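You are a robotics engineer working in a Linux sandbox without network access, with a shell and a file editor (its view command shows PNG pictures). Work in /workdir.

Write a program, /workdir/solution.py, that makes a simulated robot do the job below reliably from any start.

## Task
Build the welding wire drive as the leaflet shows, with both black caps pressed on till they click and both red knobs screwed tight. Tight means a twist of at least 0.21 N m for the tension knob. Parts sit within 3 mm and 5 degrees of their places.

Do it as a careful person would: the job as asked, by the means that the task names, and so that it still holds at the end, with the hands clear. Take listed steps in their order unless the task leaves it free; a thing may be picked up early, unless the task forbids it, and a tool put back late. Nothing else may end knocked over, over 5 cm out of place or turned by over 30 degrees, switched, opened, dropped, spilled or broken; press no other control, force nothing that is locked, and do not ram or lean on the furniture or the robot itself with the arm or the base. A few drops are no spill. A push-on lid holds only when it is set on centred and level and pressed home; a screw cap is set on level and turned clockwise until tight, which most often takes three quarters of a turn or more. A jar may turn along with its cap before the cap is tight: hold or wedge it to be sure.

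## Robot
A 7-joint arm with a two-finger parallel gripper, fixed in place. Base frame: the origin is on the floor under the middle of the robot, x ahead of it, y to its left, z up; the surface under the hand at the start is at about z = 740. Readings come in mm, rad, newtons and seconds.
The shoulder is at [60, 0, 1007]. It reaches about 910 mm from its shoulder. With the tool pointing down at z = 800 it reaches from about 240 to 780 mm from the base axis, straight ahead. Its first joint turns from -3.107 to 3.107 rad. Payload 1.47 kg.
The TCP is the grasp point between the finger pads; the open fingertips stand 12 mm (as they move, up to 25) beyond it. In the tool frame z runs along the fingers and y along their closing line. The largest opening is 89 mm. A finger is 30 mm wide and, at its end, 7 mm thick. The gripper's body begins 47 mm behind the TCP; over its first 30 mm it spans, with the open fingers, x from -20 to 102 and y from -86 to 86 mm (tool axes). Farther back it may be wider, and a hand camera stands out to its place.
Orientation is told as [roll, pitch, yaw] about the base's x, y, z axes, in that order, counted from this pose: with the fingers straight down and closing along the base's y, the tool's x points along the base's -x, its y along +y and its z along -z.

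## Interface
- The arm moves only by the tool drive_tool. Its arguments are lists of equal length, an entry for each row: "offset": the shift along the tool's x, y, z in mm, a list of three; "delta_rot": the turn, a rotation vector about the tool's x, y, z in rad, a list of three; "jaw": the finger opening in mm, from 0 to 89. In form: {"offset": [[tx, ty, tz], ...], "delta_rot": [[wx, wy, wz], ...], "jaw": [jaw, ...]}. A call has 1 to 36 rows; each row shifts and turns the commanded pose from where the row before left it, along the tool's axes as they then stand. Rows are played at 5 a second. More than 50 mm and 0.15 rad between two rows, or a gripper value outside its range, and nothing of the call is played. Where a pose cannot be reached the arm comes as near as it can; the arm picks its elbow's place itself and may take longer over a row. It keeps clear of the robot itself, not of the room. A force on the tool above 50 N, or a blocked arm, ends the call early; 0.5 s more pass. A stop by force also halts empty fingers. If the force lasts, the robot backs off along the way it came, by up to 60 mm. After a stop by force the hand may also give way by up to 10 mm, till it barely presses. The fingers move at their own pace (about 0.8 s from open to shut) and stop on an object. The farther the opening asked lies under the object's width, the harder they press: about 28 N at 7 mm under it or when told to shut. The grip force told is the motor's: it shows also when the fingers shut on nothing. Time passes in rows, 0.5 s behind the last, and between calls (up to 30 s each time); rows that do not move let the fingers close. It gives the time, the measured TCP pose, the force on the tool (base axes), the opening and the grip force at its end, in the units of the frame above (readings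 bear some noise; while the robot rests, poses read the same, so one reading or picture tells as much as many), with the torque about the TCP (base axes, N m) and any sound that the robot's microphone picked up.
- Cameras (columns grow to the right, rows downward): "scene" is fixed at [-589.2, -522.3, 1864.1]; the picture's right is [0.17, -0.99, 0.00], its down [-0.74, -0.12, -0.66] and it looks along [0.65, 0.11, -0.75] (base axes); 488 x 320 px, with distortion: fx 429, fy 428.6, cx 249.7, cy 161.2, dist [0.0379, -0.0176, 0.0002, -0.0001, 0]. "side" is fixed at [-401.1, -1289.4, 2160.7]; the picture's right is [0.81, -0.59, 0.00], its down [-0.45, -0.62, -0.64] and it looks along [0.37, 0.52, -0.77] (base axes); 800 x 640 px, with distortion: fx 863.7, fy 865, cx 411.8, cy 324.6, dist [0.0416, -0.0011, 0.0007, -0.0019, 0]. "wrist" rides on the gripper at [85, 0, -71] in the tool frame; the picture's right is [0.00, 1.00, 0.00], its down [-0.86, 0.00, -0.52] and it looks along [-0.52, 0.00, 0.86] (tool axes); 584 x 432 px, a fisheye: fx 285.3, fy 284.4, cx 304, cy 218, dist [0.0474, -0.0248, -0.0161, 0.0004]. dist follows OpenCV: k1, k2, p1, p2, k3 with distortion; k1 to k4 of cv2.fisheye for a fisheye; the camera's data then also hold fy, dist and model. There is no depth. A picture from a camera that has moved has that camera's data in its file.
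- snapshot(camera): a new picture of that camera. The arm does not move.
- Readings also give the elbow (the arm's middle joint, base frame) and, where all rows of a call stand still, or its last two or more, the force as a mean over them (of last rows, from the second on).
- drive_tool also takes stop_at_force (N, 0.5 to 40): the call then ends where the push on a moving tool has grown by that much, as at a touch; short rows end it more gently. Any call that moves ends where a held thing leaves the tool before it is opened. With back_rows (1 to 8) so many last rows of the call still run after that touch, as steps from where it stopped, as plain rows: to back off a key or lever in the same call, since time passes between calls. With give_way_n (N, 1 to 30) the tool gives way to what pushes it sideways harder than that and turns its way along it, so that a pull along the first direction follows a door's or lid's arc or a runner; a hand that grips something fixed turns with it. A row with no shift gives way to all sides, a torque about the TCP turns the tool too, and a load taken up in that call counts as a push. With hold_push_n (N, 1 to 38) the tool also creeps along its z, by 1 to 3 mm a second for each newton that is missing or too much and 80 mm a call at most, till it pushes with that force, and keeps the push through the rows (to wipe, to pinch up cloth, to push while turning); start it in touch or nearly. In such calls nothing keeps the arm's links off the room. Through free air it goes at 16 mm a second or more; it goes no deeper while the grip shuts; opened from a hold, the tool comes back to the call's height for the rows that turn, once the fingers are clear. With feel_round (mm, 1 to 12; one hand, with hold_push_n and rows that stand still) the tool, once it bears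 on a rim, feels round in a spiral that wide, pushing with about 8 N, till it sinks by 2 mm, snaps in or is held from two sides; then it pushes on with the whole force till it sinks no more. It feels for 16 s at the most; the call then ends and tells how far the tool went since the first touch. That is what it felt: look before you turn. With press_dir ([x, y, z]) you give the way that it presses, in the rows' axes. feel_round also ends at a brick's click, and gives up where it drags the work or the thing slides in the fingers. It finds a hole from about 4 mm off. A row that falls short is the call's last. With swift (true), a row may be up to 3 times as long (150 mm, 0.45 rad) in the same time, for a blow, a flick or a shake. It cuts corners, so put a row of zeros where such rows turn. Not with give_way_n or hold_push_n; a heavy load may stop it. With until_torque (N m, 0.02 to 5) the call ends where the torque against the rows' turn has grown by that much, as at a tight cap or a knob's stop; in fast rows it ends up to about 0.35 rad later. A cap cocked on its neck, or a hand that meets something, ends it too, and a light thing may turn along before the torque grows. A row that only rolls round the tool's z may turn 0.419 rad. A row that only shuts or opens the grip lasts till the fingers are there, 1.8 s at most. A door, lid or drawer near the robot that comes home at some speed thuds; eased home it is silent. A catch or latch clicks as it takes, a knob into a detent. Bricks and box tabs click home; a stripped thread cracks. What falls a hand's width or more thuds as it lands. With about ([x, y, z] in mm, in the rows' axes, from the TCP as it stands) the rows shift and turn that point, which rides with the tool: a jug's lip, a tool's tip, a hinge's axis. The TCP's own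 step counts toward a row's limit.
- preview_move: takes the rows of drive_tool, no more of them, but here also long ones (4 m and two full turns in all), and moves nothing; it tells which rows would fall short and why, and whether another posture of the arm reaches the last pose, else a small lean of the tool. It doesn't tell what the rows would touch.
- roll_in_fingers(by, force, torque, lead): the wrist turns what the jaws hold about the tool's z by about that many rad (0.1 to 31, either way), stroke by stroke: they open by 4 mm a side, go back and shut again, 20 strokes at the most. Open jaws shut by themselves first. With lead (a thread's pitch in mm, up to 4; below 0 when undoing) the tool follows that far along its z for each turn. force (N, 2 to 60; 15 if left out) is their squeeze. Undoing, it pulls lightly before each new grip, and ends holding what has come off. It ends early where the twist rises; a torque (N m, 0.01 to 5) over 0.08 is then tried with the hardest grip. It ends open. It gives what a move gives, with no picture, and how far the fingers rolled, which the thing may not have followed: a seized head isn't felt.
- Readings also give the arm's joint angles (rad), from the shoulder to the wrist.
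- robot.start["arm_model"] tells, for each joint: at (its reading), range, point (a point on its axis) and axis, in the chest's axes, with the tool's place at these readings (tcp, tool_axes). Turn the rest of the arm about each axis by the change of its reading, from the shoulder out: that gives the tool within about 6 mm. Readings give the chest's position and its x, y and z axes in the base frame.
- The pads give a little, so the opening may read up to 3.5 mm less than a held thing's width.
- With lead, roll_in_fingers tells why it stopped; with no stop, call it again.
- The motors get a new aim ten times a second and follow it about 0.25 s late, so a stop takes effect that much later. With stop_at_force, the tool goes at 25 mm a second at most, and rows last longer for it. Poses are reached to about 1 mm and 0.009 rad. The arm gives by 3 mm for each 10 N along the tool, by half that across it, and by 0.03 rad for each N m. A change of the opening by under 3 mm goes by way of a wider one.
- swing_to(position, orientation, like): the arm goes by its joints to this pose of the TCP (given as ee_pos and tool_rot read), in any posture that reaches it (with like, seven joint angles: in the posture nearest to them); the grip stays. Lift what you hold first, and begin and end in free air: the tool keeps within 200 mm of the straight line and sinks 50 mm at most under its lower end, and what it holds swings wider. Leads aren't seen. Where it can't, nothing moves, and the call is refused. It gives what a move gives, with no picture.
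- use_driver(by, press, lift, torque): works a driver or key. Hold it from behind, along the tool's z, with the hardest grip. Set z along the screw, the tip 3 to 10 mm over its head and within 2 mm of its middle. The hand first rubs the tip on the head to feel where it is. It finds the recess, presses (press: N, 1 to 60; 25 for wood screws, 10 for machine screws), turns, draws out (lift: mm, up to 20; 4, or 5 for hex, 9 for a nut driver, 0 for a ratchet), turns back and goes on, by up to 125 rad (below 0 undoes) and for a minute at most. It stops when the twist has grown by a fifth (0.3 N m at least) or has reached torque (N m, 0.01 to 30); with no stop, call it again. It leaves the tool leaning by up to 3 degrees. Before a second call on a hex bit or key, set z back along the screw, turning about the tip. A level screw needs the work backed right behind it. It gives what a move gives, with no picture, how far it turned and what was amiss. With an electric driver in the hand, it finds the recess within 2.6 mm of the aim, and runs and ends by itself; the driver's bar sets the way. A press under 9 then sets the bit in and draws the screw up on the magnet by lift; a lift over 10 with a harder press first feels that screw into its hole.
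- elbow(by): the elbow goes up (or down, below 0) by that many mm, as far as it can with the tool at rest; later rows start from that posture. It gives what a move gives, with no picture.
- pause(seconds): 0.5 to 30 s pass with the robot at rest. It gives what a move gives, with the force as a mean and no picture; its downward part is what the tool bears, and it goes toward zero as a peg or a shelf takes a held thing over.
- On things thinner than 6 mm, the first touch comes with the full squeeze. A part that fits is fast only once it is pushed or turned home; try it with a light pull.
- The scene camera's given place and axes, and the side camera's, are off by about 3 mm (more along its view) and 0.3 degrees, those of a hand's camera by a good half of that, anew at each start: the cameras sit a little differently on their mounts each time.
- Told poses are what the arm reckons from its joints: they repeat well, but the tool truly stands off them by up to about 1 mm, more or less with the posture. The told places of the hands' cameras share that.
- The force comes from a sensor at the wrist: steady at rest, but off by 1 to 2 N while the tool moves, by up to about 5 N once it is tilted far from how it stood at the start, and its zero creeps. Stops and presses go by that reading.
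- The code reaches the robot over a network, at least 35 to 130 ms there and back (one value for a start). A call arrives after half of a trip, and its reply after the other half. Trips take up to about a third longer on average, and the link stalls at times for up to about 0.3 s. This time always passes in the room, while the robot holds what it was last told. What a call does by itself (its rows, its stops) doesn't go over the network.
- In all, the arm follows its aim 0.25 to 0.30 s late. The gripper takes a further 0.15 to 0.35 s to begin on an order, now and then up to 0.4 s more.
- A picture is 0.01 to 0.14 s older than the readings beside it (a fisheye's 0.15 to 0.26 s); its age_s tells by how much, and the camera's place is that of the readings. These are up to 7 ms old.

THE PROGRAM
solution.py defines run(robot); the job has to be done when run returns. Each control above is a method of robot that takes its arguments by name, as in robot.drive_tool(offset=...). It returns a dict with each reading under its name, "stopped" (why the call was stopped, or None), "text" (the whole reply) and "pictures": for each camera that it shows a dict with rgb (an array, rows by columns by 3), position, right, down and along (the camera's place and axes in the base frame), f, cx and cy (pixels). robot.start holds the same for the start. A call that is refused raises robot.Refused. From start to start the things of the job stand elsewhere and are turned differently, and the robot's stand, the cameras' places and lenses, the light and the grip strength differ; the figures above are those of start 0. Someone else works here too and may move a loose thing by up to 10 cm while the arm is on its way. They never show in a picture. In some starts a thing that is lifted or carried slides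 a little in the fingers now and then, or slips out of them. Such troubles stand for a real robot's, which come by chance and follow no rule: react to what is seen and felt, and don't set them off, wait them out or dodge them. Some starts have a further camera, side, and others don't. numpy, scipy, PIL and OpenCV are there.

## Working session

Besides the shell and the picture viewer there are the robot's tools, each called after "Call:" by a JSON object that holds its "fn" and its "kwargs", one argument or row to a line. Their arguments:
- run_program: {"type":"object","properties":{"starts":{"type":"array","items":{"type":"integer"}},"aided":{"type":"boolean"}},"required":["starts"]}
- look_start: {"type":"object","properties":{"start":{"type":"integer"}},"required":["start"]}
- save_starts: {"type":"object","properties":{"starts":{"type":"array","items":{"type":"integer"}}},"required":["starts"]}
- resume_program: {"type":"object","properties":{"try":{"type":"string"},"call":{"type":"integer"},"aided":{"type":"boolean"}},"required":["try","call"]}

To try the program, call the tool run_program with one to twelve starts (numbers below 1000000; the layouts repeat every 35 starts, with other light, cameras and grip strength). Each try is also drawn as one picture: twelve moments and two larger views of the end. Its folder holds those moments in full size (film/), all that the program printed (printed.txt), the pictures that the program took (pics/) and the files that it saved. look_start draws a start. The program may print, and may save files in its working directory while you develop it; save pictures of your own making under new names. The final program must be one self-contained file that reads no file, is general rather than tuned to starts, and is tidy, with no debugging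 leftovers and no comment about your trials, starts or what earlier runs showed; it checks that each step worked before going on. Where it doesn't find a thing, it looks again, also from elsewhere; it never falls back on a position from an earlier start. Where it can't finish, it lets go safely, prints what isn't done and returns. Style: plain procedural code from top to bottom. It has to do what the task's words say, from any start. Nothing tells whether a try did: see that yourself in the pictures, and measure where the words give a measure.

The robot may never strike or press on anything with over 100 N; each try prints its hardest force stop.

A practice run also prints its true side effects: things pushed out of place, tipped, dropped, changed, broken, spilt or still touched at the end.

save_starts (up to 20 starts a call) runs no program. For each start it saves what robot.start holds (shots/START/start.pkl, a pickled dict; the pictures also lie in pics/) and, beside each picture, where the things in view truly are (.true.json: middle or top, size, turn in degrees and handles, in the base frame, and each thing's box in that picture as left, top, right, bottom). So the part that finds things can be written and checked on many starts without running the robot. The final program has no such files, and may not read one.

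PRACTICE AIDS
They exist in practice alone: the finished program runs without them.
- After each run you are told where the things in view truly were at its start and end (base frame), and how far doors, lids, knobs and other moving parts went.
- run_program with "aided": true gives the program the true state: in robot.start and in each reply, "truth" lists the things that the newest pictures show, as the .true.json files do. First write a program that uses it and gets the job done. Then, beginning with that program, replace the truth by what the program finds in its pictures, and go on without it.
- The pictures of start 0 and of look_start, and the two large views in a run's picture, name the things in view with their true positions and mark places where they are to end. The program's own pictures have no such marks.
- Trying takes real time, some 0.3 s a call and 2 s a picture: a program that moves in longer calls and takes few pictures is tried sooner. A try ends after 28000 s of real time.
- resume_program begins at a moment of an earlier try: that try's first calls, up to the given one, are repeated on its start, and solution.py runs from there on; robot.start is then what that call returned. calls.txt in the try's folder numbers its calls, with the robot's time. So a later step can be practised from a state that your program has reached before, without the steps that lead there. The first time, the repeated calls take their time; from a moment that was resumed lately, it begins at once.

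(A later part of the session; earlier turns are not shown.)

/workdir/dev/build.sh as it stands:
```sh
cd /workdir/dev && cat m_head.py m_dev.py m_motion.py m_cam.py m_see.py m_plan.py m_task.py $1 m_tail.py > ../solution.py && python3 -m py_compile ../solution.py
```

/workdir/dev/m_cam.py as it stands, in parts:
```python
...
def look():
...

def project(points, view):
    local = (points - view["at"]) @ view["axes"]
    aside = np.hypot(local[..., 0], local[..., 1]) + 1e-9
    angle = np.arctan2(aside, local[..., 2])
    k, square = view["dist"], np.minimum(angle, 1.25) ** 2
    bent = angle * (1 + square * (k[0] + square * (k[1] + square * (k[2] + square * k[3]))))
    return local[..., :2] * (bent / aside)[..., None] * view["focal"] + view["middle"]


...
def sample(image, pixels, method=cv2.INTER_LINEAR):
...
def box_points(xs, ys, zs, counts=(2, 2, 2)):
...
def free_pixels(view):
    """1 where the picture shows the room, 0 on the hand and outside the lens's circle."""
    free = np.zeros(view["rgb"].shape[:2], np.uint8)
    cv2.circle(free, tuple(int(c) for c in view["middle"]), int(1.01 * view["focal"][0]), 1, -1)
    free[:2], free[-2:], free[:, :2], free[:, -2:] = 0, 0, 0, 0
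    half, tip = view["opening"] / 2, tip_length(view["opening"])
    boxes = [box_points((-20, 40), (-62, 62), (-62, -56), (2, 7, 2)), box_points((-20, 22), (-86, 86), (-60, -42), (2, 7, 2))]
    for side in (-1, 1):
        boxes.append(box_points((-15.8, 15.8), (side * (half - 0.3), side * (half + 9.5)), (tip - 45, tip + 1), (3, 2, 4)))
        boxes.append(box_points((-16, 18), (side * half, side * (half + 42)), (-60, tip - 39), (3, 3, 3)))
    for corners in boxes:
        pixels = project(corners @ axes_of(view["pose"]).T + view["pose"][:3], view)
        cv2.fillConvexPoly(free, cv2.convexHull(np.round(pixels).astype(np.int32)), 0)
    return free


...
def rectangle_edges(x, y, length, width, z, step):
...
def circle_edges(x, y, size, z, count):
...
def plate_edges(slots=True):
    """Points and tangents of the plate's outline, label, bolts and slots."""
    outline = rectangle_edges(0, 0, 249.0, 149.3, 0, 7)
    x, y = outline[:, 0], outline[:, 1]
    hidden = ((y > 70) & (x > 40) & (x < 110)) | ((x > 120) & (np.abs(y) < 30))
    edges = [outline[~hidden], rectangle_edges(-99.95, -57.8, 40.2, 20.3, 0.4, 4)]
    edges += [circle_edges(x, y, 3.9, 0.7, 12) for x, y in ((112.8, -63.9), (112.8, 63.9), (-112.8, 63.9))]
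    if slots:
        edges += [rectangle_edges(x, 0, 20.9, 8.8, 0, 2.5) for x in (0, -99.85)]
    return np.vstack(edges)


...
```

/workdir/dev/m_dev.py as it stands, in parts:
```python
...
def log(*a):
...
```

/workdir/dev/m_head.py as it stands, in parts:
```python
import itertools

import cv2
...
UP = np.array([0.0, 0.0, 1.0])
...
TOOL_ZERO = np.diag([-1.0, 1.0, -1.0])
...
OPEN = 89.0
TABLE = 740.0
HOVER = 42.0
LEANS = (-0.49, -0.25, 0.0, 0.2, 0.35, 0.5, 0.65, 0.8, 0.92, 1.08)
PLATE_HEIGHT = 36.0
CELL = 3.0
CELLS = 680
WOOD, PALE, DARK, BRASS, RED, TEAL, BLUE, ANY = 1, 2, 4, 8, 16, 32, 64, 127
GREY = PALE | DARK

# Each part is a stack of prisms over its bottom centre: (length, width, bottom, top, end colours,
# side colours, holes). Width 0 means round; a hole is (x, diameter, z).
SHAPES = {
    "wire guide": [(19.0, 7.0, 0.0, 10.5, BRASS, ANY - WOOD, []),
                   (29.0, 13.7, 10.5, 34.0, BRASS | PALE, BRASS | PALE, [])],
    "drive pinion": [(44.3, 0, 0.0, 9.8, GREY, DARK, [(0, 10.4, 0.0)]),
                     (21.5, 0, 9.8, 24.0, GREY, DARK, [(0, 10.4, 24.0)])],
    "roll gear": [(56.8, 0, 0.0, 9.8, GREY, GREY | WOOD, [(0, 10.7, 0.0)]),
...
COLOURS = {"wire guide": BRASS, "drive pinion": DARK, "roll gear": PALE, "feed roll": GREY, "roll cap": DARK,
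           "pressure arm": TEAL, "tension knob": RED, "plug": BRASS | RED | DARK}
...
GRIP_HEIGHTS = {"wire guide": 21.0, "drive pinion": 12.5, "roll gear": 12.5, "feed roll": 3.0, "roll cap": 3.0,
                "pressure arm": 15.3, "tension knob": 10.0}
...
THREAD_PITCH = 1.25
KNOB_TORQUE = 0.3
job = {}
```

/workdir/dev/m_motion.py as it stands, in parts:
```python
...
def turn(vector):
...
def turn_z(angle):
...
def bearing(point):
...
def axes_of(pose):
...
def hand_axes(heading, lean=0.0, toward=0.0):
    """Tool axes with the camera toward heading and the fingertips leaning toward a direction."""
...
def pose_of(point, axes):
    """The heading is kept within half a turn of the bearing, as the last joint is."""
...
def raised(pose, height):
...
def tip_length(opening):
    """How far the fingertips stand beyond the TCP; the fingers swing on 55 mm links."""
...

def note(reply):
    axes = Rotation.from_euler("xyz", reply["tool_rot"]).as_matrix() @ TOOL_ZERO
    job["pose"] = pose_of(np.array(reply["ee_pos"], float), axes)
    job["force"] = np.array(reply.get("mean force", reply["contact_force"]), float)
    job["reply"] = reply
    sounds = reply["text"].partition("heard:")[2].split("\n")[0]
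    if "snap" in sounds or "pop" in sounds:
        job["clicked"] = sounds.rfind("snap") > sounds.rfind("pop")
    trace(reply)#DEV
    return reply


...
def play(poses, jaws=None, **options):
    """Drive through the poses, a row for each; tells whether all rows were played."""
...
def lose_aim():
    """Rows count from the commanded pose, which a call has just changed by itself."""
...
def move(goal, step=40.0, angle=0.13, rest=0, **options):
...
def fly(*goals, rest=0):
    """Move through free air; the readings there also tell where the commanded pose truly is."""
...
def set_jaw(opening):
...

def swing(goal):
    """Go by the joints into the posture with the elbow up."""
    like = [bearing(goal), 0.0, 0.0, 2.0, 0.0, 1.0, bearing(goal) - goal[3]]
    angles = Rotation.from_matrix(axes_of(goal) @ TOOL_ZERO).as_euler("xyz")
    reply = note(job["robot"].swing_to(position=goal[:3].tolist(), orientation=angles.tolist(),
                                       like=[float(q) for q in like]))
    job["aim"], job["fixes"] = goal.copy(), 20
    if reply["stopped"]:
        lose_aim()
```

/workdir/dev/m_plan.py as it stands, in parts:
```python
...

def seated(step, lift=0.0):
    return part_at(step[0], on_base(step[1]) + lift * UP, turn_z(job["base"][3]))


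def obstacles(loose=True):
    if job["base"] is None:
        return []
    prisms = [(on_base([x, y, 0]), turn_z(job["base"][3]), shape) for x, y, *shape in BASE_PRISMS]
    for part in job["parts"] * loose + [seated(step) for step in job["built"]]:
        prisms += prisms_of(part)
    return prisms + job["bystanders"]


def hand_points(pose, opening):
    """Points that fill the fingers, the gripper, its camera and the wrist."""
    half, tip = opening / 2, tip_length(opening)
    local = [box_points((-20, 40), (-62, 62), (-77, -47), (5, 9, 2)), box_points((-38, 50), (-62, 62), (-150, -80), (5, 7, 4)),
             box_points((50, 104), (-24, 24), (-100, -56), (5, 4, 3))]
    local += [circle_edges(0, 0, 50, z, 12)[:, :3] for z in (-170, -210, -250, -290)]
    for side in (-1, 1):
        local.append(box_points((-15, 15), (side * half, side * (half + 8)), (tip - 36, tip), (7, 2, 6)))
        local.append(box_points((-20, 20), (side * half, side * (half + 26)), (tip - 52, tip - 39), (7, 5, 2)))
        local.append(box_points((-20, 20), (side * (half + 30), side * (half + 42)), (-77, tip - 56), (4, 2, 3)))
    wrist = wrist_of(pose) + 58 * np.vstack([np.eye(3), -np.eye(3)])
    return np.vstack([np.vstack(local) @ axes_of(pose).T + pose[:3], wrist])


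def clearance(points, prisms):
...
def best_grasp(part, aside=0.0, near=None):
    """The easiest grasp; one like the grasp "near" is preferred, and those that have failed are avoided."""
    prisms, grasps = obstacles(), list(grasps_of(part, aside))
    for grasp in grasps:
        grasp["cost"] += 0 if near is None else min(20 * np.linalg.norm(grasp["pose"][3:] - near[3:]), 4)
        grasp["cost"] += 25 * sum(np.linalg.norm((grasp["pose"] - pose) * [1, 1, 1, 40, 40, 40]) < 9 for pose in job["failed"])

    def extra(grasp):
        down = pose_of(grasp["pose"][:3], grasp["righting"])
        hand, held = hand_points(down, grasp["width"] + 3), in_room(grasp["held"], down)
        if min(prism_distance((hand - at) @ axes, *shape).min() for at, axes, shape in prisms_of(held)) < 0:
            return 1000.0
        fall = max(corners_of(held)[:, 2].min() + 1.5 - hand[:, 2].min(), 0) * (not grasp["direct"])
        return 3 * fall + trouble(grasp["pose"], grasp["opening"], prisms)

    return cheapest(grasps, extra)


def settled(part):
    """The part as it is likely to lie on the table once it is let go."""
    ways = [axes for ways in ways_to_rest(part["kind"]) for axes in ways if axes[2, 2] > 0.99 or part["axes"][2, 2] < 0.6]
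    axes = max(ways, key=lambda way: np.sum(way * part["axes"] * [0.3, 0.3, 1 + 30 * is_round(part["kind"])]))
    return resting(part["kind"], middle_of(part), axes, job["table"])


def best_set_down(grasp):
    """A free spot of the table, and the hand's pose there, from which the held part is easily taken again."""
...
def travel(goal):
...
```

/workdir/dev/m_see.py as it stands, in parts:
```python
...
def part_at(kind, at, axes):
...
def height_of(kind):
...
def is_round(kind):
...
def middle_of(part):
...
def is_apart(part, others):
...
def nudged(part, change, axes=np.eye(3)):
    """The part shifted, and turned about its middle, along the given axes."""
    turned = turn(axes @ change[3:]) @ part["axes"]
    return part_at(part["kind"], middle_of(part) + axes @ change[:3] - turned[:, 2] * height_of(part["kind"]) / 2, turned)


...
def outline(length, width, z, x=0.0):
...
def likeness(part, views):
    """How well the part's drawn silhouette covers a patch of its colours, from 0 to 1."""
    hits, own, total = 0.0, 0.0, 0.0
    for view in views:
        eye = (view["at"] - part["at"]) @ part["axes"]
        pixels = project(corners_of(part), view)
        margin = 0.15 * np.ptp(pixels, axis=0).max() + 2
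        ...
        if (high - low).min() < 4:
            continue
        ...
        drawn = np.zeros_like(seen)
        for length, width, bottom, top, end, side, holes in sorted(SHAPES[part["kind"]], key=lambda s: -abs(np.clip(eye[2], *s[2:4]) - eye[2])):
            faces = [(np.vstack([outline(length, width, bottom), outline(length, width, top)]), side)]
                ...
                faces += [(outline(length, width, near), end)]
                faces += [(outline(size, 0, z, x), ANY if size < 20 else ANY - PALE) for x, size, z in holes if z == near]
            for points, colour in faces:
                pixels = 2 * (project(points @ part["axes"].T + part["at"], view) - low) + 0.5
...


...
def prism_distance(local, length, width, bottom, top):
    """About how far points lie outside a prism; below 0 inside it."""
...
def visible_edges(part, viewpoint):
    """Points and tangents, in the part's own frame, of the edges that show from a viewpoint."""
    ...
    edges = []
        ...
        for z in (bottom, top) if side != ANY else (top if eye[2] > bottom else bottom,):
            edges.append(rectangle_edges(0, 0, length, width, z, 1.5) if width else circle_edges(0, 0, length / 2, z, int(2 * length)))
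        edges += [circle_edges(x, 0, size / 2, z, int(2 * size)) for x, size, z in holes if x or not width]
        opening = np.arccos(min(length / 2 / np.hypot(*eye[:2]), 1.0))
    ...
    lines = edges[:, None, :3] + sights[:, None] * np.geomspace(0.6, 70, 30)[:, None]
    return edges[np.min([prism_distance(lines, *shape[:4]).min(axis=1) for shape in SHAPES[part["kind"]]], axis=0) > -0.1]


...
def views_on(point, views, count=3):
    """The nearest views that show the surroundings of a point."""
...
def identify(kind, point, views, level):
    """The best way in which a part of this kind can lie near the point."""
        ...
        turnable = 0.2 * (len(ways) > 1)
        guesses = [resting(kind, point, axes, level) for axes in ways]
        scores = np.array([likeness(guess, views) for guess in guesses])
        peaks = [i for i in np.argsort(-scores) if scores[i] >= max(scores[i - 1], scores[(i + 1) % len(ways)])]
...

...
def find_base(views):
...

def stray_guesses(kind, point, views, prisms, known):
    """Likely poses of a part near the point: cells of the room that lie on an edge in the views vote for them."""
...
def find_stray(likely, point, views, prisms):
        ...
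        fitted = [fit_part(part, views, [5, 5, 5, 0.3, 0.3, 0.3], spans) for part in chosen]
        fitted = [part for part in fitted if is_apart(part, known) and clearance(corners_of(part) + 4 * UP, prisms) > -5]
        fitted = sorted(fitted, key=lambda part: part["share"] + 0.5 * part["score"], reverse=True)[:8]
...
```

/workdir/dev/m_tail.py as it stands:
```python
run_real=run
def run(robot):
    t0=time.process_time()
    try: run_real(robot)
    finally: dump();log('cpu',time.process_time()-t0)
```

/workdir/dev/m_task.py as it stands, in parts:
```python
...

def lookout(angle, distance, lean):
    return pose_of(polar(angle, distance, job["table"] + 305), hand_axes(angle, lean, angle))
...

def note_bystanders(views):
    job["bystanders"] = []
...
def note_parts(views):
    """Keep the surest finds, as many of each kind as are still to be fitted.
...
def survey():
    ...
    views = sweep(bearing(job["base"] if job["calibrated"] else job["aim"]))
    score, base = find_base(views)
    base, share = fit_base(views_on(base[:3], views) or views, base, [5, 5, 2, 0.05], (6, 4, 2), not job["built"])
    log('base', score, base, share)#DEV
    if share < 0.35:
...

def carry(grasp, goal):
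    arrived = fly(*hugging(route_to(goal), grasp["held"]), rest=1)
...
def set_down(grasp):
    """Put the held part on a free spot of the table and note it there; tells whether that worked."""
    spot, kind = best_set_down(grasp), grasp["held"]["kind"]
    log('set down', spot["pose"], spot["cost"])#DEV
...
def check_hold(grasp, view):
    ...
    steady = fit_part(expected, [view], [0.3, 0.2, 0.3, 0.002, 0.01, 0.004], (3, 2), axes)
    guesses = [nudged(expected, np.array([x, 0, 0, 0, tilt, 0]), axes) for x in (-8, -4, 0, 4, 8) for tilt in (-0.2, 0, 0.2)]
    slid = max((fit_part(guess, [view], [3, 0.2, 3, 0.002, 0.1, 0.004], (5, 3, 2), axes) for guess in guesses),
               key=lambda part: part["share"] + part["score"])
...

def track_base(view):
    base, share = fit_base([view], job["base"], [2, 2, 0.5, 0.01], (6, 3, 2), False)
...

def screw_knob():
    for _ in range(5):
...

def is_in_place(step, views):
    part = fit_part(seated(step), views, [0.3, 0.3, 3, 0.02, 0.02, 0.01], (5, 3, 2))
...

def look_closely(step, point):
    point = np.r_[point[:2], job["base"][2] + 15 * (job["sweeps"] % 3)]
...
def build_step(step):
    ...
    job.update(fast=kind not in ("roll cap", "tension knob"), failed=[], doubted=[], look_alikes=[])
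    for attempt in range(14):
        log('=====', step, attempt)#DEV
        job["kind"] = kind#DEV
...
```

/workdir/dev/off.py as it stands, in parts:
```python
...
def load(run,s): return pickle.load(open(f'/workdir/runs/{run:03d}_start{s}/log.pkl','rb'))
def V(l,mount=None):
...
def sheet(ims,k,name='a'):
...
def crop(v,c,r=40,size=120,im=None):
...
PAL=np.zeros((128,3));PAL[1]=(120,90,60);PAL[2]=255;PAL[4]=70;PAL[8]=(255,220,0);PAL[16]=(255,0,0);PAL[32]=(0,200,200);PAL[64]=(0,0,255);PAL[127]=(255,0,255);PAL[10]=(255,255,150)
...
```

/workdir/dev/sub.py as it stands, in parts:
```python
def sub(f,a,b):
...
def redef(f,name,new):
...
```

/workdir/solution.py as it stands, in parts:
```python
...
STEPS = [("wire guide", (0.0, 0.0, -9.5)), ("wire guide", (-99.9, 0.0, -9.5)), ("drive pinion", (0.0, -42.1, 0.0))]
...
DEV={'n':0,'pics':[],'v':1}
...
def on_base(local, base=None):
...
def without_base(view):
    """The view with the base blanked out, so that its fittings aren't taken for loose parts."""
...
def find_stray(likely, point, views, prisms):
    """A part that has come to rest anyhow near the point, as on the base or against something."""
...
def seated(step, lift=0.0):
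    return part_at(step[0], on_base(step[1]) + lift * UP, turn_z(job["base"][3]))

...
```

Call:
{"fn": "resume_program", "kwargs": {
  "try": "015_start32",
  "call": 235,
  "aided": true
}}

```text
start 32: the program ran to its end; ended at 808 s after 51 calls; force stops 0; side effects: none; picture: runs/017_start32/film.png
truly, at the start (base frame, mm): wire drive base middle [377.0, 386.0, 783.0], turned 145.0 degrees; drive pinion middle [130.0, 375.0, 752.0], turned 147.0 degrees; wire guide middle [-8.0, 506.0, 757.0], turned -144.0 degrees; roll gear middle [323.0, 740.0, 752.0], turned 103.0 degrees; feed roll middle [208.0, 257.0, 747.0], turned -27.0 degrees; pressure arm middle [497.0, 155.0, 752.0], turned -20.0 degrees; wire guide middle [111.0, 450.0, 757.0], turned 80.0 degrees; roll gear middle [37.0, 712.0, 752.0], turned 138.0 degrees; feed roll middle [151.0, 523.0, 747.0], turned 82.0 degrees; pressure arm middle [699.0, 277.0, 752.0], turned -166.0 degrees; roll cap middle [618.0, 318.0, 748.0], turned 35.0 degrees; tension knob middle [618.0, 228.0, 752.0], turned 25.0 degrees; roll cap middle [393.0, 133.0, 748.0], turned 168.0 degrees; tension knob middle [322.0, 187.0, 752.0], turned 17.0 degrees; leaflet middle [558.0, 571.0, 873.0], turned -46.0 degrees
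truly, at the end (base frame, mm): wire drive base middle [377.0, 386.0, 783.0], turned 145.0 degrees; drive pinion middle [427.0, 434.0, 788.0], turned 117.0 degrees; wire guide middle [484.0, 342.0, 784.0], turned 145.0 degrees; roll gear middle [451.0, 390.0, 788.0], turned 63.0 degrees; feed roll middle [451.0, 390.0, 793.0], turned -57.0 degrees; pressure arm middle [354.0, 409.0, 800.0], turned -35.0 degrees; wire guide middle [403.0, 399.0, 784.0], turned -36.0 degrees; roll gear middle [377.0, 443.0, 788.0], turned 101.0 degrees; feed roll middle [378.0, 443.0, 793.0], turned 71.0 degrees; pressure arm middle [428.0, 357.0, 800.0], turned 144.0 degrees; roll cap middle [377.0, 442.0, 811.0], turned -165.0 degrees; tension knob middle [328.0, 427.0, 824.0], turned 34.0 degrees; roll cap middle [451.0, 390.0, 810.0], turned -169.0 degrees; tension knob middle [453.0, 338.0, 824.0], turned 12.0 degrees; leaflet middle [558.0, 571.0, 873.0], turned -46.0 degrees
cap [377. 442. 811.] rose 0.0 steps 3 pull [-1.2  1.5 -3.3] 
cap [451. 390. 810.] rose 0.0 steps 3 pull [ 2.  -0.8 -3.5] 
knob [328. 427. 824.] [(-0.004, 0.25), (-0.011, 0.31)]
knob [453. 338. 824.] [(-0.004, 0.05), (-0.012, 0.09), (-0.019, 0.06), (-0.033, 0.05), (-0.04, 0.03), (-0.056, -0.02), (-0.061, 0.0), (-0.07, -0.05), (-0.087, 0.05), (-0.092, -0.1), (-0.099, -0.15), (-0.117, 0.04)]
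```

```bash
cd /workdir; python3 - <<'E'
import pickle,glob
for s in (30,32):
    L=pickle.load(open(f'/workdir/runs/015_start{s}/log.pkl','rb'))
    print([t for t in L[-1]['truth'] if t['name']=='tension knob'])
E
grep -h "screw_knob" runs/015_start3[02]/log.txt | sed 's/q \[[^]]*\]//' | cut -c1-420
```

```text
[{'name': 'tension knob', 'centre': [589.0, 53.0, 824.0], 'size': [30.0, 30.0, 24.0], 'yaw': -164.0, 'tilt': 0, 'foot_top_z': [812.0, 836.0]}, {'name': 'tension knob', 'centre': [577.0, -101.0, 824.0], 'size': [30.0, 30.0, 24.0], 'yaw': 164.0, 'tilt': 0, 'foot_top_z': [812.0, 836.0]}]
[{'name': 'tension knob', 'centre': [328.0, 427.0, 824.0], 'size': [30.0, 30.0, 24.0], 'yaw': 34.0, 'tilt': 0, 'foot_top_z': [812.0, 836.0]}, {'name': 'tension knob', 'centre': [453.0, 338.0, 824.0], 'size': [30.0, 30.0, 24.0], 'yaw': 13.0, 'tilt': 0, 'foot_top_z': [812.0, 836.0]}]
   . 241 538.2 screw_knob<fit_on<build_step [588.4, 52.8, 850.3] F [0.2, -0.3, 0.0] T [0.05, 0.03, 0.0] w 44.9 0.1  fingers rolled: 18.5 strokes: 7
   . 242 601.5 screw_knob<fit_on<build_step [588.7, 52.6, 848.8] F [-0.1, -0.3, 0.0] T [0.04, -0.01, 0.0] w 44.9 0.1  fingers rolled: 16.232 strokes: 6
   . 243 634.8 screw_knob<fit_on<build_step [589.5, 52.4, 848.5] F [0.1, -0.5, -0.4] T [0.06, 0.01, 0.0] w 45.2 0.2  fingers rolled: 3.194 strokes: 4 stopped: the twist at the wrist rose to the torque asked for
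   . 258 717.1 screw_knob<fit_on<build_step [576.9, -100.6, 850.9] F [-0.2, -0.5, -0.5] T [0.08, -0.03, 0.0] w 44.9 0.1  fingers rolled: 19.024 strokes: 7
   . 259 778.1 screw_knob<fit_on<build_step [576.9, -100.9, 849.0] F [0.3, -0.7, -0.2] T [0.1, 0.04, 0.0] w 44.5 0.0  fingers rolled: 15.708 strokes: 6
   . 260 812.4 screw_knob<fit_on<build_step [577.4, -100.8, 849.0] F [0.1, -1.0, -0.5] T [0.15, 0.01, 0.0] w 44.5 0.1  fingers rolled: 3.194 strokes: 4 stopped: the twist at the wrist rose to the torque asked for
   . 213 458.9 screw_knob<fit_on<build_step [453.0, 338.2, 850.8] F [0.7, 0.0, -0.4] T [0.01, 0.11, 0.02] w 44.3 0.1  fingers rolled: 18.85 strokes: 7
   . 214 521.0 screw_knob<fit_on<build_step [453.0, 338.2, 847.9] F [0.8, 0.0, -0.3] T [0.0, 0.12, 0.02] w 44.3 0.0  fingers rolled: 15.533 strokes: 6
   . 215 556.3 screw_knob<fit_on<build_step [453.0, 338.1, 848.0] F [0.6, 0.1, -0.4] T [-0.01, 0.09, 0.02] w 44.3 0.1  fingers rolled: 3.595 strokes: 4 stopped: the twist at the wrist rose to the torque asked for
   . 229 640.2 screw_knob<fit_on<build_step [327.5, 427.1, 850.8] F [0.8, -0.1, -0.4] T [0.02, 0.11, 0.01] w 44.6 0.0  fingers rolled: 18.326 strokes: 7
   . 230 704.0 screw_knob<fit_on<build_step [327.4, 427.1, 848.9] F [1.1, -0.2, -0.4] T [0.03, 0.16, 0.02] w 44.6 0.1  fingers rolled: 15.708 strokes: 6
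   . 231 740.2 screw_knob<fit_on<build_step [327.5, 426.4, 848.4] F [1.2, -0.3, -0.2] T [0.04, 0.17, 0.02] w 45.4 0.1  fingers rolled: 4.049 strokes: 4 stopped: the twist at the wrist rose to the torque asked for
```

```bash
cd /workdir && cat > dev/x_check2.py <<'E'

def run(robot):
    job.update(robot=robot, shoulder=np.array(robot.start["chest position"]) + [60.0, 0.0, 0.0], table=TABLE, jaw=OPEN,
               mount=np.zeros(7), wood=[0.19, -0.29, 4.9], base=None)
    note(robot.start); lose_aim()
    T = robot.snapshot(camera="wrist")["truth"]
    c = [np.array(t["centre"], float) for t in T if t["name"] == "tension knob"][1]
    def yaw():
        T = robot.snapshot(camera="wrist")["truth"]
        t = min((t for t in T if t["name"] == "tension knob"), key=lambda t: np.linalg.norm(t["centre"] - c))
        return t["yaw"], [t["yaw"] for t in T if "base" in t["name"]]
    job["jaw"] = 44
    p = pose_of(c + UP * (tip_length(29) - 2), hand_axes(bearing(c)))
    travel(raised(p, 40)); fly(raised(p, 30)); move(p, rest=1, stop_at_force=6)
    print("left at", yaw())
    def roll(by, torque, force=15):
        r = note(robot.roll_in_fingers(by=by, force=force, torque=torque, lead=1.25 * np.sign(by))); lose_aim()
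        print("roll", by, torque, yaw(), r["text"].partition("fingers rolled")[2].replace("\n", " ")[:70])
    def twist(by, n):
        set_jaw(0); out = []; t0 = job["reply"]["ft_torque"][2]
        for i in range(n):
            play([job["aim"] + [0, 0, 0, -by, 0, 0]])
            out.append((job["reply"]["ft_torque"][2], yaw()[0]))
        print("twist", by, out); set_jaw(44)
    roll(1.0, 0.22)
    twist(-0.12, 10)
    twist(0.12, 14)
    twist(-0.3, 5)
    for t in (0.08, 0.15, 0.21, 0.3, 0.36):
        roll(3.0, t)
    look()
E
sh dev/build.sh x_check2.py
```

```text
(no output)
```

Call:
{"fn": "resume_program", "kwargs": {
  "try": "015_start32",
  "call": 235,
  "aided": true
}}

```text
start 32: the program ran to its end; ended at 858 s after 82 calls; force stops 0; side effects: none; picture: runs/018_start32/film.png
truly, at the start (base frame, mm): wire drive base middle [377.0, 386.0, 783.0], turned 145.0 degrees; drive pinion middle [130.0, 375.0, 752.0], turned 147.0 degrees; wire guide middle [-8.0, 506.0, 757.0], turned -144.0 degrees; roll gear middle [323.0, 740.0, 752.0], turned 103.0 degrees; feed roll middle [208.0, 257.0, 747.0], turned -27.0 degrees; pressure arm middle [497.0, 155.0, 752.0], turned -20.0 degrees; wire guide middle [111.0, 450.0, 757.0], turned 80.0 degrees; roll gear middle [37.0, 712.0, 752.0], turned 138.0 degrees; feed roll middle [151.0, 523.0, 747.0], turned 82.0 degrees; pressure arm middle [699.0, 277.0, 752.0], turned -166.0 degrees; roll cap middle [618.0, 318.0, 748.0], turned 35.0 degrees; tension knob middle [618.0, 228.0, 752.0], turned 25.0 degrees; roll cap middle [393.0, 133.0, 748.0], turned 168.0 degrees; tension knob middle [322.0, 187.0, 752.0], turned 17.0 degrees; leaflet middle [558.0, 571.0,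 873.0], turned -46.0 degrees
truly, at the end (base frame, mm): wire drive base middle [377.0, 386.0, 783.0], turned 145.0 degrees; drive pinion middle [427.0, 434.0, 788.0], turned 117.0 degrees; wire guide middle [484.0, 342.0, 784.0], turned 145.0 degrees; roll gear middle [451.0, 390.0, 788.0], turned 63.0 degrees; feed roll middle [451.0, 390.0, 793.0], turned -57.0 degrees; pressure arm middle [354.0, 409.0, 800.0], turned -35.0 degrees; wire guide middle [403.0, 399.0, 784.0], turned -36.0 degrees; roll gear middle [377.0, 443.0, 788.0], turned 101.0 degrees; feed roll middle [378.0, 443.0, 793.0], turned 71.0 degrees; pressure arm middle [428.0, 357.0, 800.0], turned 144.0 degrees; roll cap middle [377.0, 442.0, 811.0], turned -165.0 degrees; tension knob middle [328.0, 427.0, 824.0], turned 34.0 degrees; roll cap middle [451.0, 390.0, 810.0], turned -169.0 degrees; tension knob middle [453.0, 338.0, 824.0], turned 13.0 degrees; leaflet middle [558.0, 571.0, 873.0], turned -46.0 degrees
left at (13.0, [145.0])
roll 1.0 0.22 (13.0, [145.0]) : 0.14 strokes: 2 stopped: the twist at the wrist rose to the torque a
twist -0.12 [(-0.26, 19.0), (-0.17, 26.0), (-0.04, 33.0), (-0.03, 40.0), (0.0, 47.0), (-0.01, 54.0), (0.0, 61.0), (0.01, 68.0), (0.02, 75.0), (0.0, 82.0)]
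twist 0.12 [(0.04, 75.0), (0.03, 68.0), (0.05, 61.0), (0.04, 54.0), (0.03, 47.0), (0.08, 40.0), (0.1, 34.0), (0.2, 27.0), (0.35, 20.0), (0.43, 15.0), (0.52, 10.0), (0.38, 9.0), (0.24, 9.0), (0.18, 9.0)]
twist -0.3 [(-0.1, 9.0), (-0.21, 18.0), (-0.03, 36.0), (0.0, 53.0), (0.03, 71.0)]
roll 3.0 0.08 (38.0, [145.0]) : 0.541 strokes: 2 stopped: the twist at the wrist rose to the torque 
roll 3.0 0.15 (27.0, [145.0]) : 0.017 strokes: 2 stopped: the twist at the wrist rose to the torque 
roll 3.0 0.21 (25.0, [145.0]) : 0.017 strokes: 2 stopped: the twist at the wrist rose to the torque 
roll 3.0 0.3 (21.0, [145.0]) : 0.017 strokes: 2 stopped: the twist at the wrist rose to the torque 
roll 3.0 0.36 (13.0, [145.0]) : 0.017 strokes: 2 stopped: the twist at the wrist rose to the torque
```

```bash
cd /workdir; cat > dev/final.py <<'E'
import ast,re
mods=[''.join(l for l in open(f'/workdir/dev/m_{m}.py') if '#DEV' not in l).strip('\n') for m in 'head motion cam see plan task'.split()]
src='\n\n\n'.join(mods)+'\n'
tree=ast.parse(src);open('/workdir/solution.py','w').write(src)
used=[n.id for n in ast.walk(tree) if isinstance(n,ast.Name) and isinstance(n.ctx,ast.Load)]
import builtins
top=[n.name for n in tree.body if isinstance(n,ast.FunctionDef)]+[t.id for n in tree.body if isinstance(n,ast.Assign) for t in ast.walk(n.targets[0]) if isinstance(t,ast.Name)]
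print('lines',src.count('\n'),'unused',[t for t in top if t not in used])
for f in tree.body:
    if isinstance(f,ast.FunctionDef):
        st={n.id for n in ast.walk(f) if isinstance(n,ast.Name) and isinstance(n.ctx,ast.Store)}|{n.arg for n in ast.walk(f) if isinstance(n,ast.arg)}|{n.name for n in ast.walk(f) if isinstance(n,ast.FunctionDef) and n is not f}|{n.name for n in ast.walk(f) if isinstance(n,ast.ExceptHandler) and n.name}
        ld={n.id for n in ast.walk(f) if isinstance(n,ast.Name) and isinstance(n.ctx,ast.Load)}
        un=ld-st-set(top)-set(dir(builtins))-{'np','cv2','itertools','Rotation','gaussian_filter1d'}
        if st-ld-{'_'} or un or st&set(top): print(f.name,'unused',st-ld-{'_'},'undefined',un,'shadows',st&set(top))
for i,l in enumerate(src.split('\n')):
    if len(l)>120: print(len(l),l.strip()[:60])
E
python3 dev/final.py; cat dev/sub.py; python3 -c "import pycodestyle" ; python3 -c "import black"
```

```text
lines 1369 unused ['rays', 'run']
plate_edges unused set() undefined set() shadows {'outline'}
survey unused {'score'} undefined set() shadows set()
set_down unused {'kind'} undefined set() shadows set()
build_step unused {'attempt'} undefined set() shadows set()
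126 boxes = [box_points((-20, 40), (-62, 62), (-62, -56), (2, 7,
123 boxes.append(box_points((-15.8, 15.8), (side * (half - 0.3),
122 return part_at(part["kind"], middle_of(part) + axes @ change
144 for length, width, bottom, top, end, side, holes in sorted(S
122 faces += [(outline(size, 0, z, x), ANY if size < 20 else ANY
135 edges.append(rectangle_edges(0, 0, length, width, z, 1.5) if
122 return edges[np.min([prism_distance(lines, *shape[:4]).min(a
130 lines = [point[0] + CELL * np.arange(-60, 61), point[1] + CE
121 edge = sum(np.minimum(cv2.dilate(slope, np.ones((size, size)
123 colour *= (np.abs(cells - np.r_[point[:2], job["table"]]) < 
127 shifts = np.round(edges[::len(edges) // 40 + 1] / CELL).asty
121 fitted = [part for part in fitted if is_apart(part, known) a
127 local = [box_points((-20, 40), (-62, 62), (-77, -47), (5, 9,
127 grasp["cost"] += 25 * sum(np.linalg.norm((grasp["pose"] - po
122 ways = [axes for ways in ways_to_rest(part["kind"]) for axes
125 guesses = [nudged(expected, np.array([x, 0, 0, 0, tilt, 0]),
def sub(f,a,b):
    f='/workdir/dev/m_'+f+'.py';s=open(f).read();assert s.count(a)>=1,(f,a);open(f,'w').write(s.replace(a,b))
def redef(f,name,new):
    import re
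    f='/workdir/dev/m_'+f+'.py';s=open(f).read();m=re.search(r'^def '+name+r'\(.*?(?=^def |^# ---|\Z)',s,re.S|re.M);assert m,name
    open(f,'w').write(s[:m.start()]+(new.strip('\n')+'\n\n\n' if new else '')+s[m.end():])Traceback (most recent call last):
  File "<string>", line 1, in <module>
    import pycodestyle
ModuleNotFoundError: No module named 'pycodestyle'
Traceback (most recent call last):
  File "<string>", line 1, in <module>
    import black
ModuleNotFoundError: No module named 'black'
```

```bash
cd /workdir && cp -r dev /tmp/dev_bak_ctx4 2>/dev/null; cat > /tmp/e.py <<'E'
exec(open('dev/sub.py').read())
sub('head','import itertools\n','''"""Build the welding wire drive: guides, pinion, gears, feed rolls, caps, pressure arms, knobs.

The hand's camera looks the table over, and models of the parts are laid on its pictures. Each part is
looked at again from just above, taken, lowered onto its place by feel and checked there in a picture.
Caps are pressed till they are heard to click, and knobs are turned to a set torque. A part that lies
badly is first set down upright; one that has slipped or been moved is searched for anew.

Lengths are in mm and angles in rad.
"""
import itertools
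''')
sub('head','''TABLE = 740.0
HOVER = 42.0
LEANS = (-0.49, -0.25, 0.0, 0.2, 0.35, 0.5, 0.65, 0.8, 0.92, 1.08)
PLATE_HEIGHT = 36.0
CELL = 3.0
CELLS = 680
WOOD, PALE, DARK, BRASS, RED, TEAL, BLUE, ANY = 1, 2, 4, 8, 16, 32, 64, 127
GREY = PALE | DARK
''','''TABLE = 740.0
PLATE_HEIGHT = 36.0
# How far the hand stands off a part to look at it, and the angles at which the fingers may lean to take it.
HOVER = 42.0
LEANS = (-0.49, -0.25, 0.0, 0.2, 0.35, 0.5, 0.65, 0.8, 0.92, 1.08)
# The map of the table: the size of a cell, and the number of cells each way.
CELL = 3.0
CELLS = 680
# Colour classes as bits, and the look of wood as logarithms: red over green, blue over green, green.
WOOD, PALE, DARK, BRASS, RED, TEAL, BLUE, ANY = 1, 2, 4, 8, 16, 32, 64, 127
GREY = PALE | DARK
WOOD_LOOK = (0.19, -0.29, 4.9)
''')
sub('head','''# side colours, holes). Width 0 means round; a hole is (x, diameter, z).''','''# side colours, holes). Width 0 means round; a hole is (x, diameter, z). The plugs of the welding
# leads are no parts, but they look like some.''')
sub('head','''KNOB_TORQUE = 0.3
job = {}''','''KNOB_TORQUE = 0.3

# What is known so far: the robot's last reply and commanded pose, the base, the loose parts, the steps done.
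job = {}''')
sub('task','wood=[0.19, -0.29, 4.9]','wood=WOOD_LOOK')
redef('cam','rays','')
sub('cam','''    boxes = [box_points((-20, 40), (-62, 62), (-62, -56), (2, 7, 2)), box_points((-20, 22), (-86, 86), (-60, -42), (2, 7, 2))]
''','''    boxes = [box_points((-20, 40), (-62, 62), (-62, -56), (2, 7, 2)),
             box_points((-20, 22), (-86, 86), (-60, -42), (2, 7, 2))]
''')
sub('cam','''        boxes.append(box_points((-15.8, 15.8), (side * (half - 0.3), side * (half + 9.5)), (tip - 45, tip + 1), (3, 2, 4)))
        boxes.append(box_points((-16, 18), (side * half, side * (half + 42)), (-60, tip - 39), (3, 3, 3)))
''','''        boxes += [box_points((-15.8, 15.8), (side * (half - 0.3), side * (half + 9.5)), (tip - 45, tip + 1), (3, 2, 4)),
                  box_points((-16, 18), (side * half, side * (half + 42)), (-60, tip - 39), (3, 3, 3))]
''')
sub('cam','''    outline = rectangle_edges(0, 0, 249.0, 149.3, 0, 7)
    x, y = outline[:, 0], outline[:, 1]''','''    rim = rectangle_edges(0, 0, 249.0, 149.3, 0, 7)
    x, y = rim[:, 0], rim[:, 1]''')
sub('cam','outline[~hidden]','rim[~hidden]')
sub('see','''    return part_at(part["kind"], middle_of(part) + axes @ change[:3] - turned[:, 2] * height_of(part["kind"]) / 2, turned)''','''    middle = middle_of(part) + axes @ change[:3]
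    return part_at(part["kind"], middle - turned[:, 2] * height_of(part["kind"]) / 2, turned)''')
sub('see','''        for length, width, bottom, top, end, side, holes in sorted(SHAPES[part["kind"]], key=lambda s: -abs(np.clip(eye[2], *s[2:4]) - eye[2])):''','''        far_to_near = sorted(SHAPES[part["kind"]], key=lambda shape: -abs(np.clip(eye[2], *shape[2:4]) - eye[2]))
        for length, width, bottom, top, end, side, holes in far_to_near:''')
sub('see','''ANY if size < 20 else ANY - PALE) for x, size, z in holes if z == near]''','''ANY if size < 20 else ANY - PALE)
                          for x, size, z in holes if z == near]''')
sub('see','''z, 1.5) if width else circle_edges(0, 0, length / 2, z, int(2 * length)))''','''z, 1.5) if width
                         else circle_edges(0, 0, length / 2, z, int(2 * length)))''')
sub('see','''    return edges[np.min([prism_distance(lines, *shape[:4]).min(axis=1) for shape in SHAPES[part["kind"]]], axis=0) > -0.1]''','''    gaps = [prism_distance(lines, *shape[:4]).min(axis=1) for shape in SHAPES[part["kind"]]]
    return edges[np.min(gaps, axis=0) > -0.1]''')
redef('see','stray_guesses','''def evidence(kind, cells, view):
    """For each cell of the room: how much it lies on an edge in the view, and how much in the part's colour."""
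    smooth = cv2.GaussianBlur(np.sqrt(view["rgb"] + 8.0), (0, 0), 0.8)
    slope = np.linalg.norm(np.dstack(np.gradient(smooth, axis=(0, 1))), axis=2)
    pixels, own = project(cells, view), view["colours"] & COLOURS[kind] > 0
    if kind == "roll gear":
        tint = smooth[..., 0] / smooth[..., 2]
        own &= tint > np.percentile(np.append(tint[view["colours"] & GREY > 0], 1.0), 40) + 0.03
    edge = sum(np.minimum(cv2.dilate(slope, np.ones((size, size))), most) for size, most in ((3, 0.7), (5, 0.4))) / 2
    edge = np.where(view["free"] > 0, edge, 0.18)
    return sample(edge, pixels), sample(cv2.blur(own.astype(np.float32), (15, 15)), pixels)


def stray_guesses(kind, point, views, prisms, known):
    """Likely poses of a part near the point: cells of the room that lie on an edge in the views vote for them."""
    foot = np.r_[point[:2], job["table"]]
    cells = foot + CELL * np.moveaxis(np.mgrid[-60:61, -60:61, -16:56], 0, -1)
    strides = [cells.shape[1] * cells.shape[2], cells.shape[2], 1]
    on_edge, in_colour = zip(*[evidence(kind, cells.reshape(len(cells), -1, 3), view) for view in views])
    cells = cells.reshape(-1, 3).astype(np.float32)
    room = np.min([prism_distance((cells - at) @ axes, *shape) for at, axes, shape in prisms], axis=0)
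    room = np.minimum(room, cells[:, 2] - job["table"])
    votes = np.sort(on_edge, axis=0)[:-1].mean(axis=0).ravel() * (room > 2.5) - 0.5 * (room < -3)
    colour = np.mean(in_colour, axis=0).ravel() * (room > -7)
    colour *= (np.abs(cells - foot) < [130, 130, 115]).all(axis=1) & (cells[:, 2] > job["table"])
    for other in known:
        colour *= np.linalg.norm((cells - middle_of(other)) * [1, 1, 0.5 if is_round(kind) else 2], axis=1) > 25
    count = 400 if is_round(kind) else 1700
    places = np.argsort(-colour)[:min(np.count_nonzero(colour > 0.3), 30000000 // count)]
    guesses = []
    for i in range(count if len(places) else 0):
        axes = turn_z(2.4 * i) @ turn([np.arccos(1 - 2 * i / (count - 1)), 0, 0]) @ turn_z(1.3 * i)
        part = part_at(kind, -axes[:, 2] * height_of(kind) / 2, axes)
        edges = visible_edges(part, np.array([1.0, 1.0, 300.0]))[:, :3] @ axes.T + part["at"]
        shifts = np.round(edges[::len(edges) // 40 + 1] / CELL).astype(int) @ strides
        score = sum(votes[places + shift] for shift in shifts) / len(shifts) + 0.1 * colour[places]
        for _ in range(3):
            middle = cells[places[score.argmax()]]
            guesses.append(dict(part_at(kind, part["at"] + middle, axes), score=score.max()))
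            score[np.abs(cells[places] - middle).max(axis=1) < 20] = -1
    return sorted(guesses, key=lambda part: part["score"], reverse=True)[:400]
''')
sub('see','''        fitted = [part for part in fitted if is_apart(part, known) and clearance(''','''        fitted = [part for part in fitted
                  if is_apart(part, known) and clearance(''')
sub('plan','''(5, 9, 2)), box_points((-38, 50)''','''(5, 9, 2)),
             box_points((-38, 50)''')
sub('plan','''< 9 for pose in job["failed"])''','''< 9
                                  for pose in job["failed"])''')
sub('plan','''for axes in ways if axes[2, 2] > 0.99''','''for axes in ways
            if axes[2, 2] > 0.99''')
sub('task',''', axes) for x in (-8, -4, 0, 4, 8)''',''', axes)
               for x in (-8, -4, 0, 4, 8)''')
sub('task','    score, base = find_base(views)\n','    base = find_base(views)[1]\n')
sub('task',"log('base', score, base, share)","log('base', base, share)")
sub('task','''    spot, kind = best_set_down(grasp), grasp["held"]["kind"]''','''    spot = best_set_down(grasp)''')
sub('task','''    for attempt in range(14):
        log('=====', step, attempt)#DEV''','''    for _ in range(14):
        log('=====', step, _)#DEV''')
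redef('motion','swing','''def swing(goal):
    """Go by the joints into the posture with the elbow up, or by rows where that is refused."""
    like = [bearing(goal), 0.0, 0.0, 2.0, 0.0, 1.0, bearing(goal) - goal[3]]
    angles = Rotation.from_matrix(axes_of(goal) @ TOOL_ZERO).as_euler("xyz")
    try:
        reply = note(job["robot"].swing_to(position=goal[:3].tolist(), orientation=angles.tolist(),
                                           like=[float(q) for q in like]))
    except job["robot"].Refused:
        fly(goal, rest=1)
        return
    job["aim"], job["fixes"] = goal.copy(), 20
    if reply["stopped"]:
        lose_aim()
''')
for f,name,doc in [
 ('motion','def note(reply):','Keep the readings of a reply. A cap snaps as it takes, and pops if it comes loose again.'),
 ('task','def note_bystanders(views):','Find what the hand has to keep clear of: the blue holder, the leaflet and the welding machine.'),
 ('task','def carry(grasp, goal):','Tells whether the part is still held at the goal.'),
 ('task','def track_base(view):','The base stands loose, so its place is renewed from each close picture; tells whether it shows there.'),
 ('task','def screw_knob():','Turn the knob down its stud; tells whether the twist rose to the set torque.'),
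 ('task','def is_in_place(step, views):','Whether the pictures show the part within 3 mm and 5 degrees of its place.'),
 ('task','def look_closely(step, point):',"Search for the step's part around a point, from four sides."),
 ('task','def lookout(angle, distance, lean):','A pose from which the camera overlooks the table.'),
 ('plan','def obstacles(loose=True):','All that stands on the table, as prisms: (place, axes, (length, width, bottom, top)).'),
 ('plan','def seated(step, lift=0.0):',"The step's part as it sits on the base."),
 ('cam','def project(points, view):','Where points of the room lie in the fisheye picture.'),
 ]:
    sub(f,name+'\n',name+'\n    """'+doc+'"""\n')
E
python3 /tmp/e.py; grep -n "seated(" dev/m_*.py | grep -v "seated(step)" ; python3 dev/final.py
```

```text
dev/m_plan.py:7:def seated(step, lift=0.0):
lines 1404 unused ['run']
```

```bash
cd /workdir && cat > /tmp/e.py <<'E'
exec(open('dev/sub.py').read())
sub('plan','def seated(step, lift=0.0):','def seated(step):')
sub('plan','on_base(step[1]) + lift * UP, turn_z','on_base(step[1]), turn_z')
E
python3 /tmp/e.py; python3 dev/final.py; grep -n "log(\|DEV\|open(\|print(" solution.py; cat dev/strays.py | head -20; cat > dev/t25.py <<'E'
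exec(open('/workdir/dev/off.py').read());exec(open('/workdir/dev/m_task.py').read())
def show(p): return ''
for s in (34,30,56):
    L=load(15,s);sw=[l for l in L if l['tag']=='sweep' and l['n']<=31];last=[l for l in L if l['n']>31][0]
    job.update(base=last['base'],table=last['table'],built=[],bystanders=[])
    note_parts([without_base(V(l,last['mount'])) for l in sw])
    T=[t for l in sw for t in l['truth']]
    print(s,len(job['parts']),max(min(np.linalg.norm(middle_of(p)-t['centre']) for t in T if t['name']==p['kind']) for p in job['parts']))
L=load(15,34);S=[l for l in L if 180<l['n']<=188];job.update(base=S[0]['base'],table=S[0]['table'],parts=[],built=STEPS[:2])
p=find_stray(seated(STEPS[2]),job['base'][:3],[V(l) for l in S],obstacles());print(middle_of(p),p['share'])
E
python3 dev/t25.py
```

```text
lines 1404 unused ['run']
307:    red, green, blue = np.moveaxis(np.log(cv2.GaussianBlur(view["rgb"], (0, 0), 0.6) + 6.0), 2, 0)
1401:        print("The robot refused a move:", refusal)
1404:    print("Not fitted: " + ", ".join(left) if left else "The wire drive is built: caps clicked, knobs tight.")
exec(open('/workdir/dev/off.py').read());exec(open('/workdir/dev/m_task.py').read())
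import re
C=[]
for d in sorted(glob.glob('runs/01[34]_*')):
    last=None
    for l in open(d+'/log.txt'):
        m=re.match(r'\[(\d+)\] ===== (.*) \d+$',l)
        if m: st=eval(m[2])
        m=re.match(r'\[(\d+)\] STRAY',l)
        if m and (st!=last or 'None' in l): C.append((d,int(m[1]),st));last=st
for d,n,st in C[int(sys.argv[1])::2]:
    L=pickle.load(open(d+'/log.pkl','rb'));A=[l for l in L if l['tag']=='look_around' and l['n']<=n][-4:];k=st[0];job.update(base=A[0]['base'],table=A[0]['table'],built=STEPS[:STEPS.index(st)],parts=[])
    note_bystanders([V(l,A[0]['mount']) for l in L[:20] if l['tag']=='sweep']);vs=[V(l) for l in A];pt=np.mean([v['at']+v['axes'][:,2]*(v['at'][2]-775)/-v['axes'][2,2] for v in vs],0)
    T=list({tuple(t['centre']):t for l in A for t in l['truth'] if t['name'] in GRIP_HEIGHTS}.values())
    job['parts']=[resting(t['name'],np.array(t['centre']),turn_z(np.radians(t['yaw'])),job['table']) for t in T if t['tilt']==0 and t['centre'][2]<760 and t['name']!=k]
    T=[t for t in T if t['name']==k and all(np.linalg.norm(t['centre']-middle_of(seated(s)))>4 for s in job['built'])];near=[t for t in T if np.abs(t['centre']-pt).max()<125]
    p=find_stray(seated(st),pt,vs,obstacles())
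    if p: t=min(T or [dict(centre=[0,0,0],tilt=0)],key=lambda t:np.linalg.norm(t['centre']-middle_of(p)));e=np.linalg.norm(t['centre']-middle_of(p));ti=np.degrees(np.arccos(p['axes'][2,2]));print('%s %.2f %.2f'%(k[-4:],p['score'],p['share'])+(' WRONG %s:%d e%.0f tilt %d/%d'%(d[5:],n,e,ti,t['tilt']) if e>5 or abs(ti-t['tilt'])>15 else ''),end='; ',flush=True)
    else: print(k[-4:],'MISS %s:%d %s'%(d[5:],n,near[0]['centre'][2]) if near else 'none',end='; ',flush=True)
34 13 1.2646697960715856
30 13 1.8371280994716468
56 12 1.6416566244093798
[ 279.5  -215.16  750.97] 0.6873536299765808
```

```bash
cd /workdir && cat > dev/t26.py <<'E'
exec(open('/workdir/dev/off.py').read());exec(open('/workdir/dev/m_task.py').read())
def show(p): return ''
L=load(15,56);sw=[l for l in L if l['tag']=='sweep' and l['n']<=31];last=[l for l in L if l['n']>31][0]
job.update(base=last['base'],table=last['table'],built=[],bystanders=[])
views=[without_base(V(l,last['mount'])) for l in sw]
note_parts(views)
T={tuple(t['centre']):t for l in sw for t in l['truth'] if t['name'] in GRIP_HEIGHTS}.values();ims=[]
for t in T:
    c=np.array(t['centre'])
    if min(np.linalg.norm(middle_of(p)-c) for p in job['parts'])>5:
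        vs=views_on(c,views);p=identify(t['name'],c,vs,job['table']);print(t,len(vs),p and (p['score'],p['share'],middle_of(p)))
        for v in vs: ims+=[crop(v,c,70,160),crop(v,c,70,160,PAL[v['colours']].astype(np.float32))]
sheet(ims,6)
E
python3 dev/t26.py
```

```text
{'name': 'feed roll', 'centre': [79.0, 338.0, 747.0], 'size': [40.0, 40.0, 14.0], 'yaw': 27.0, 'tilt': 0, 'foot_top_z': [740.0, 754.0]} 2 (np.float64(0.47582915187859504), np.float64(0.7764227642276422), array([ 78.08, 339.52, 747.17]))
```

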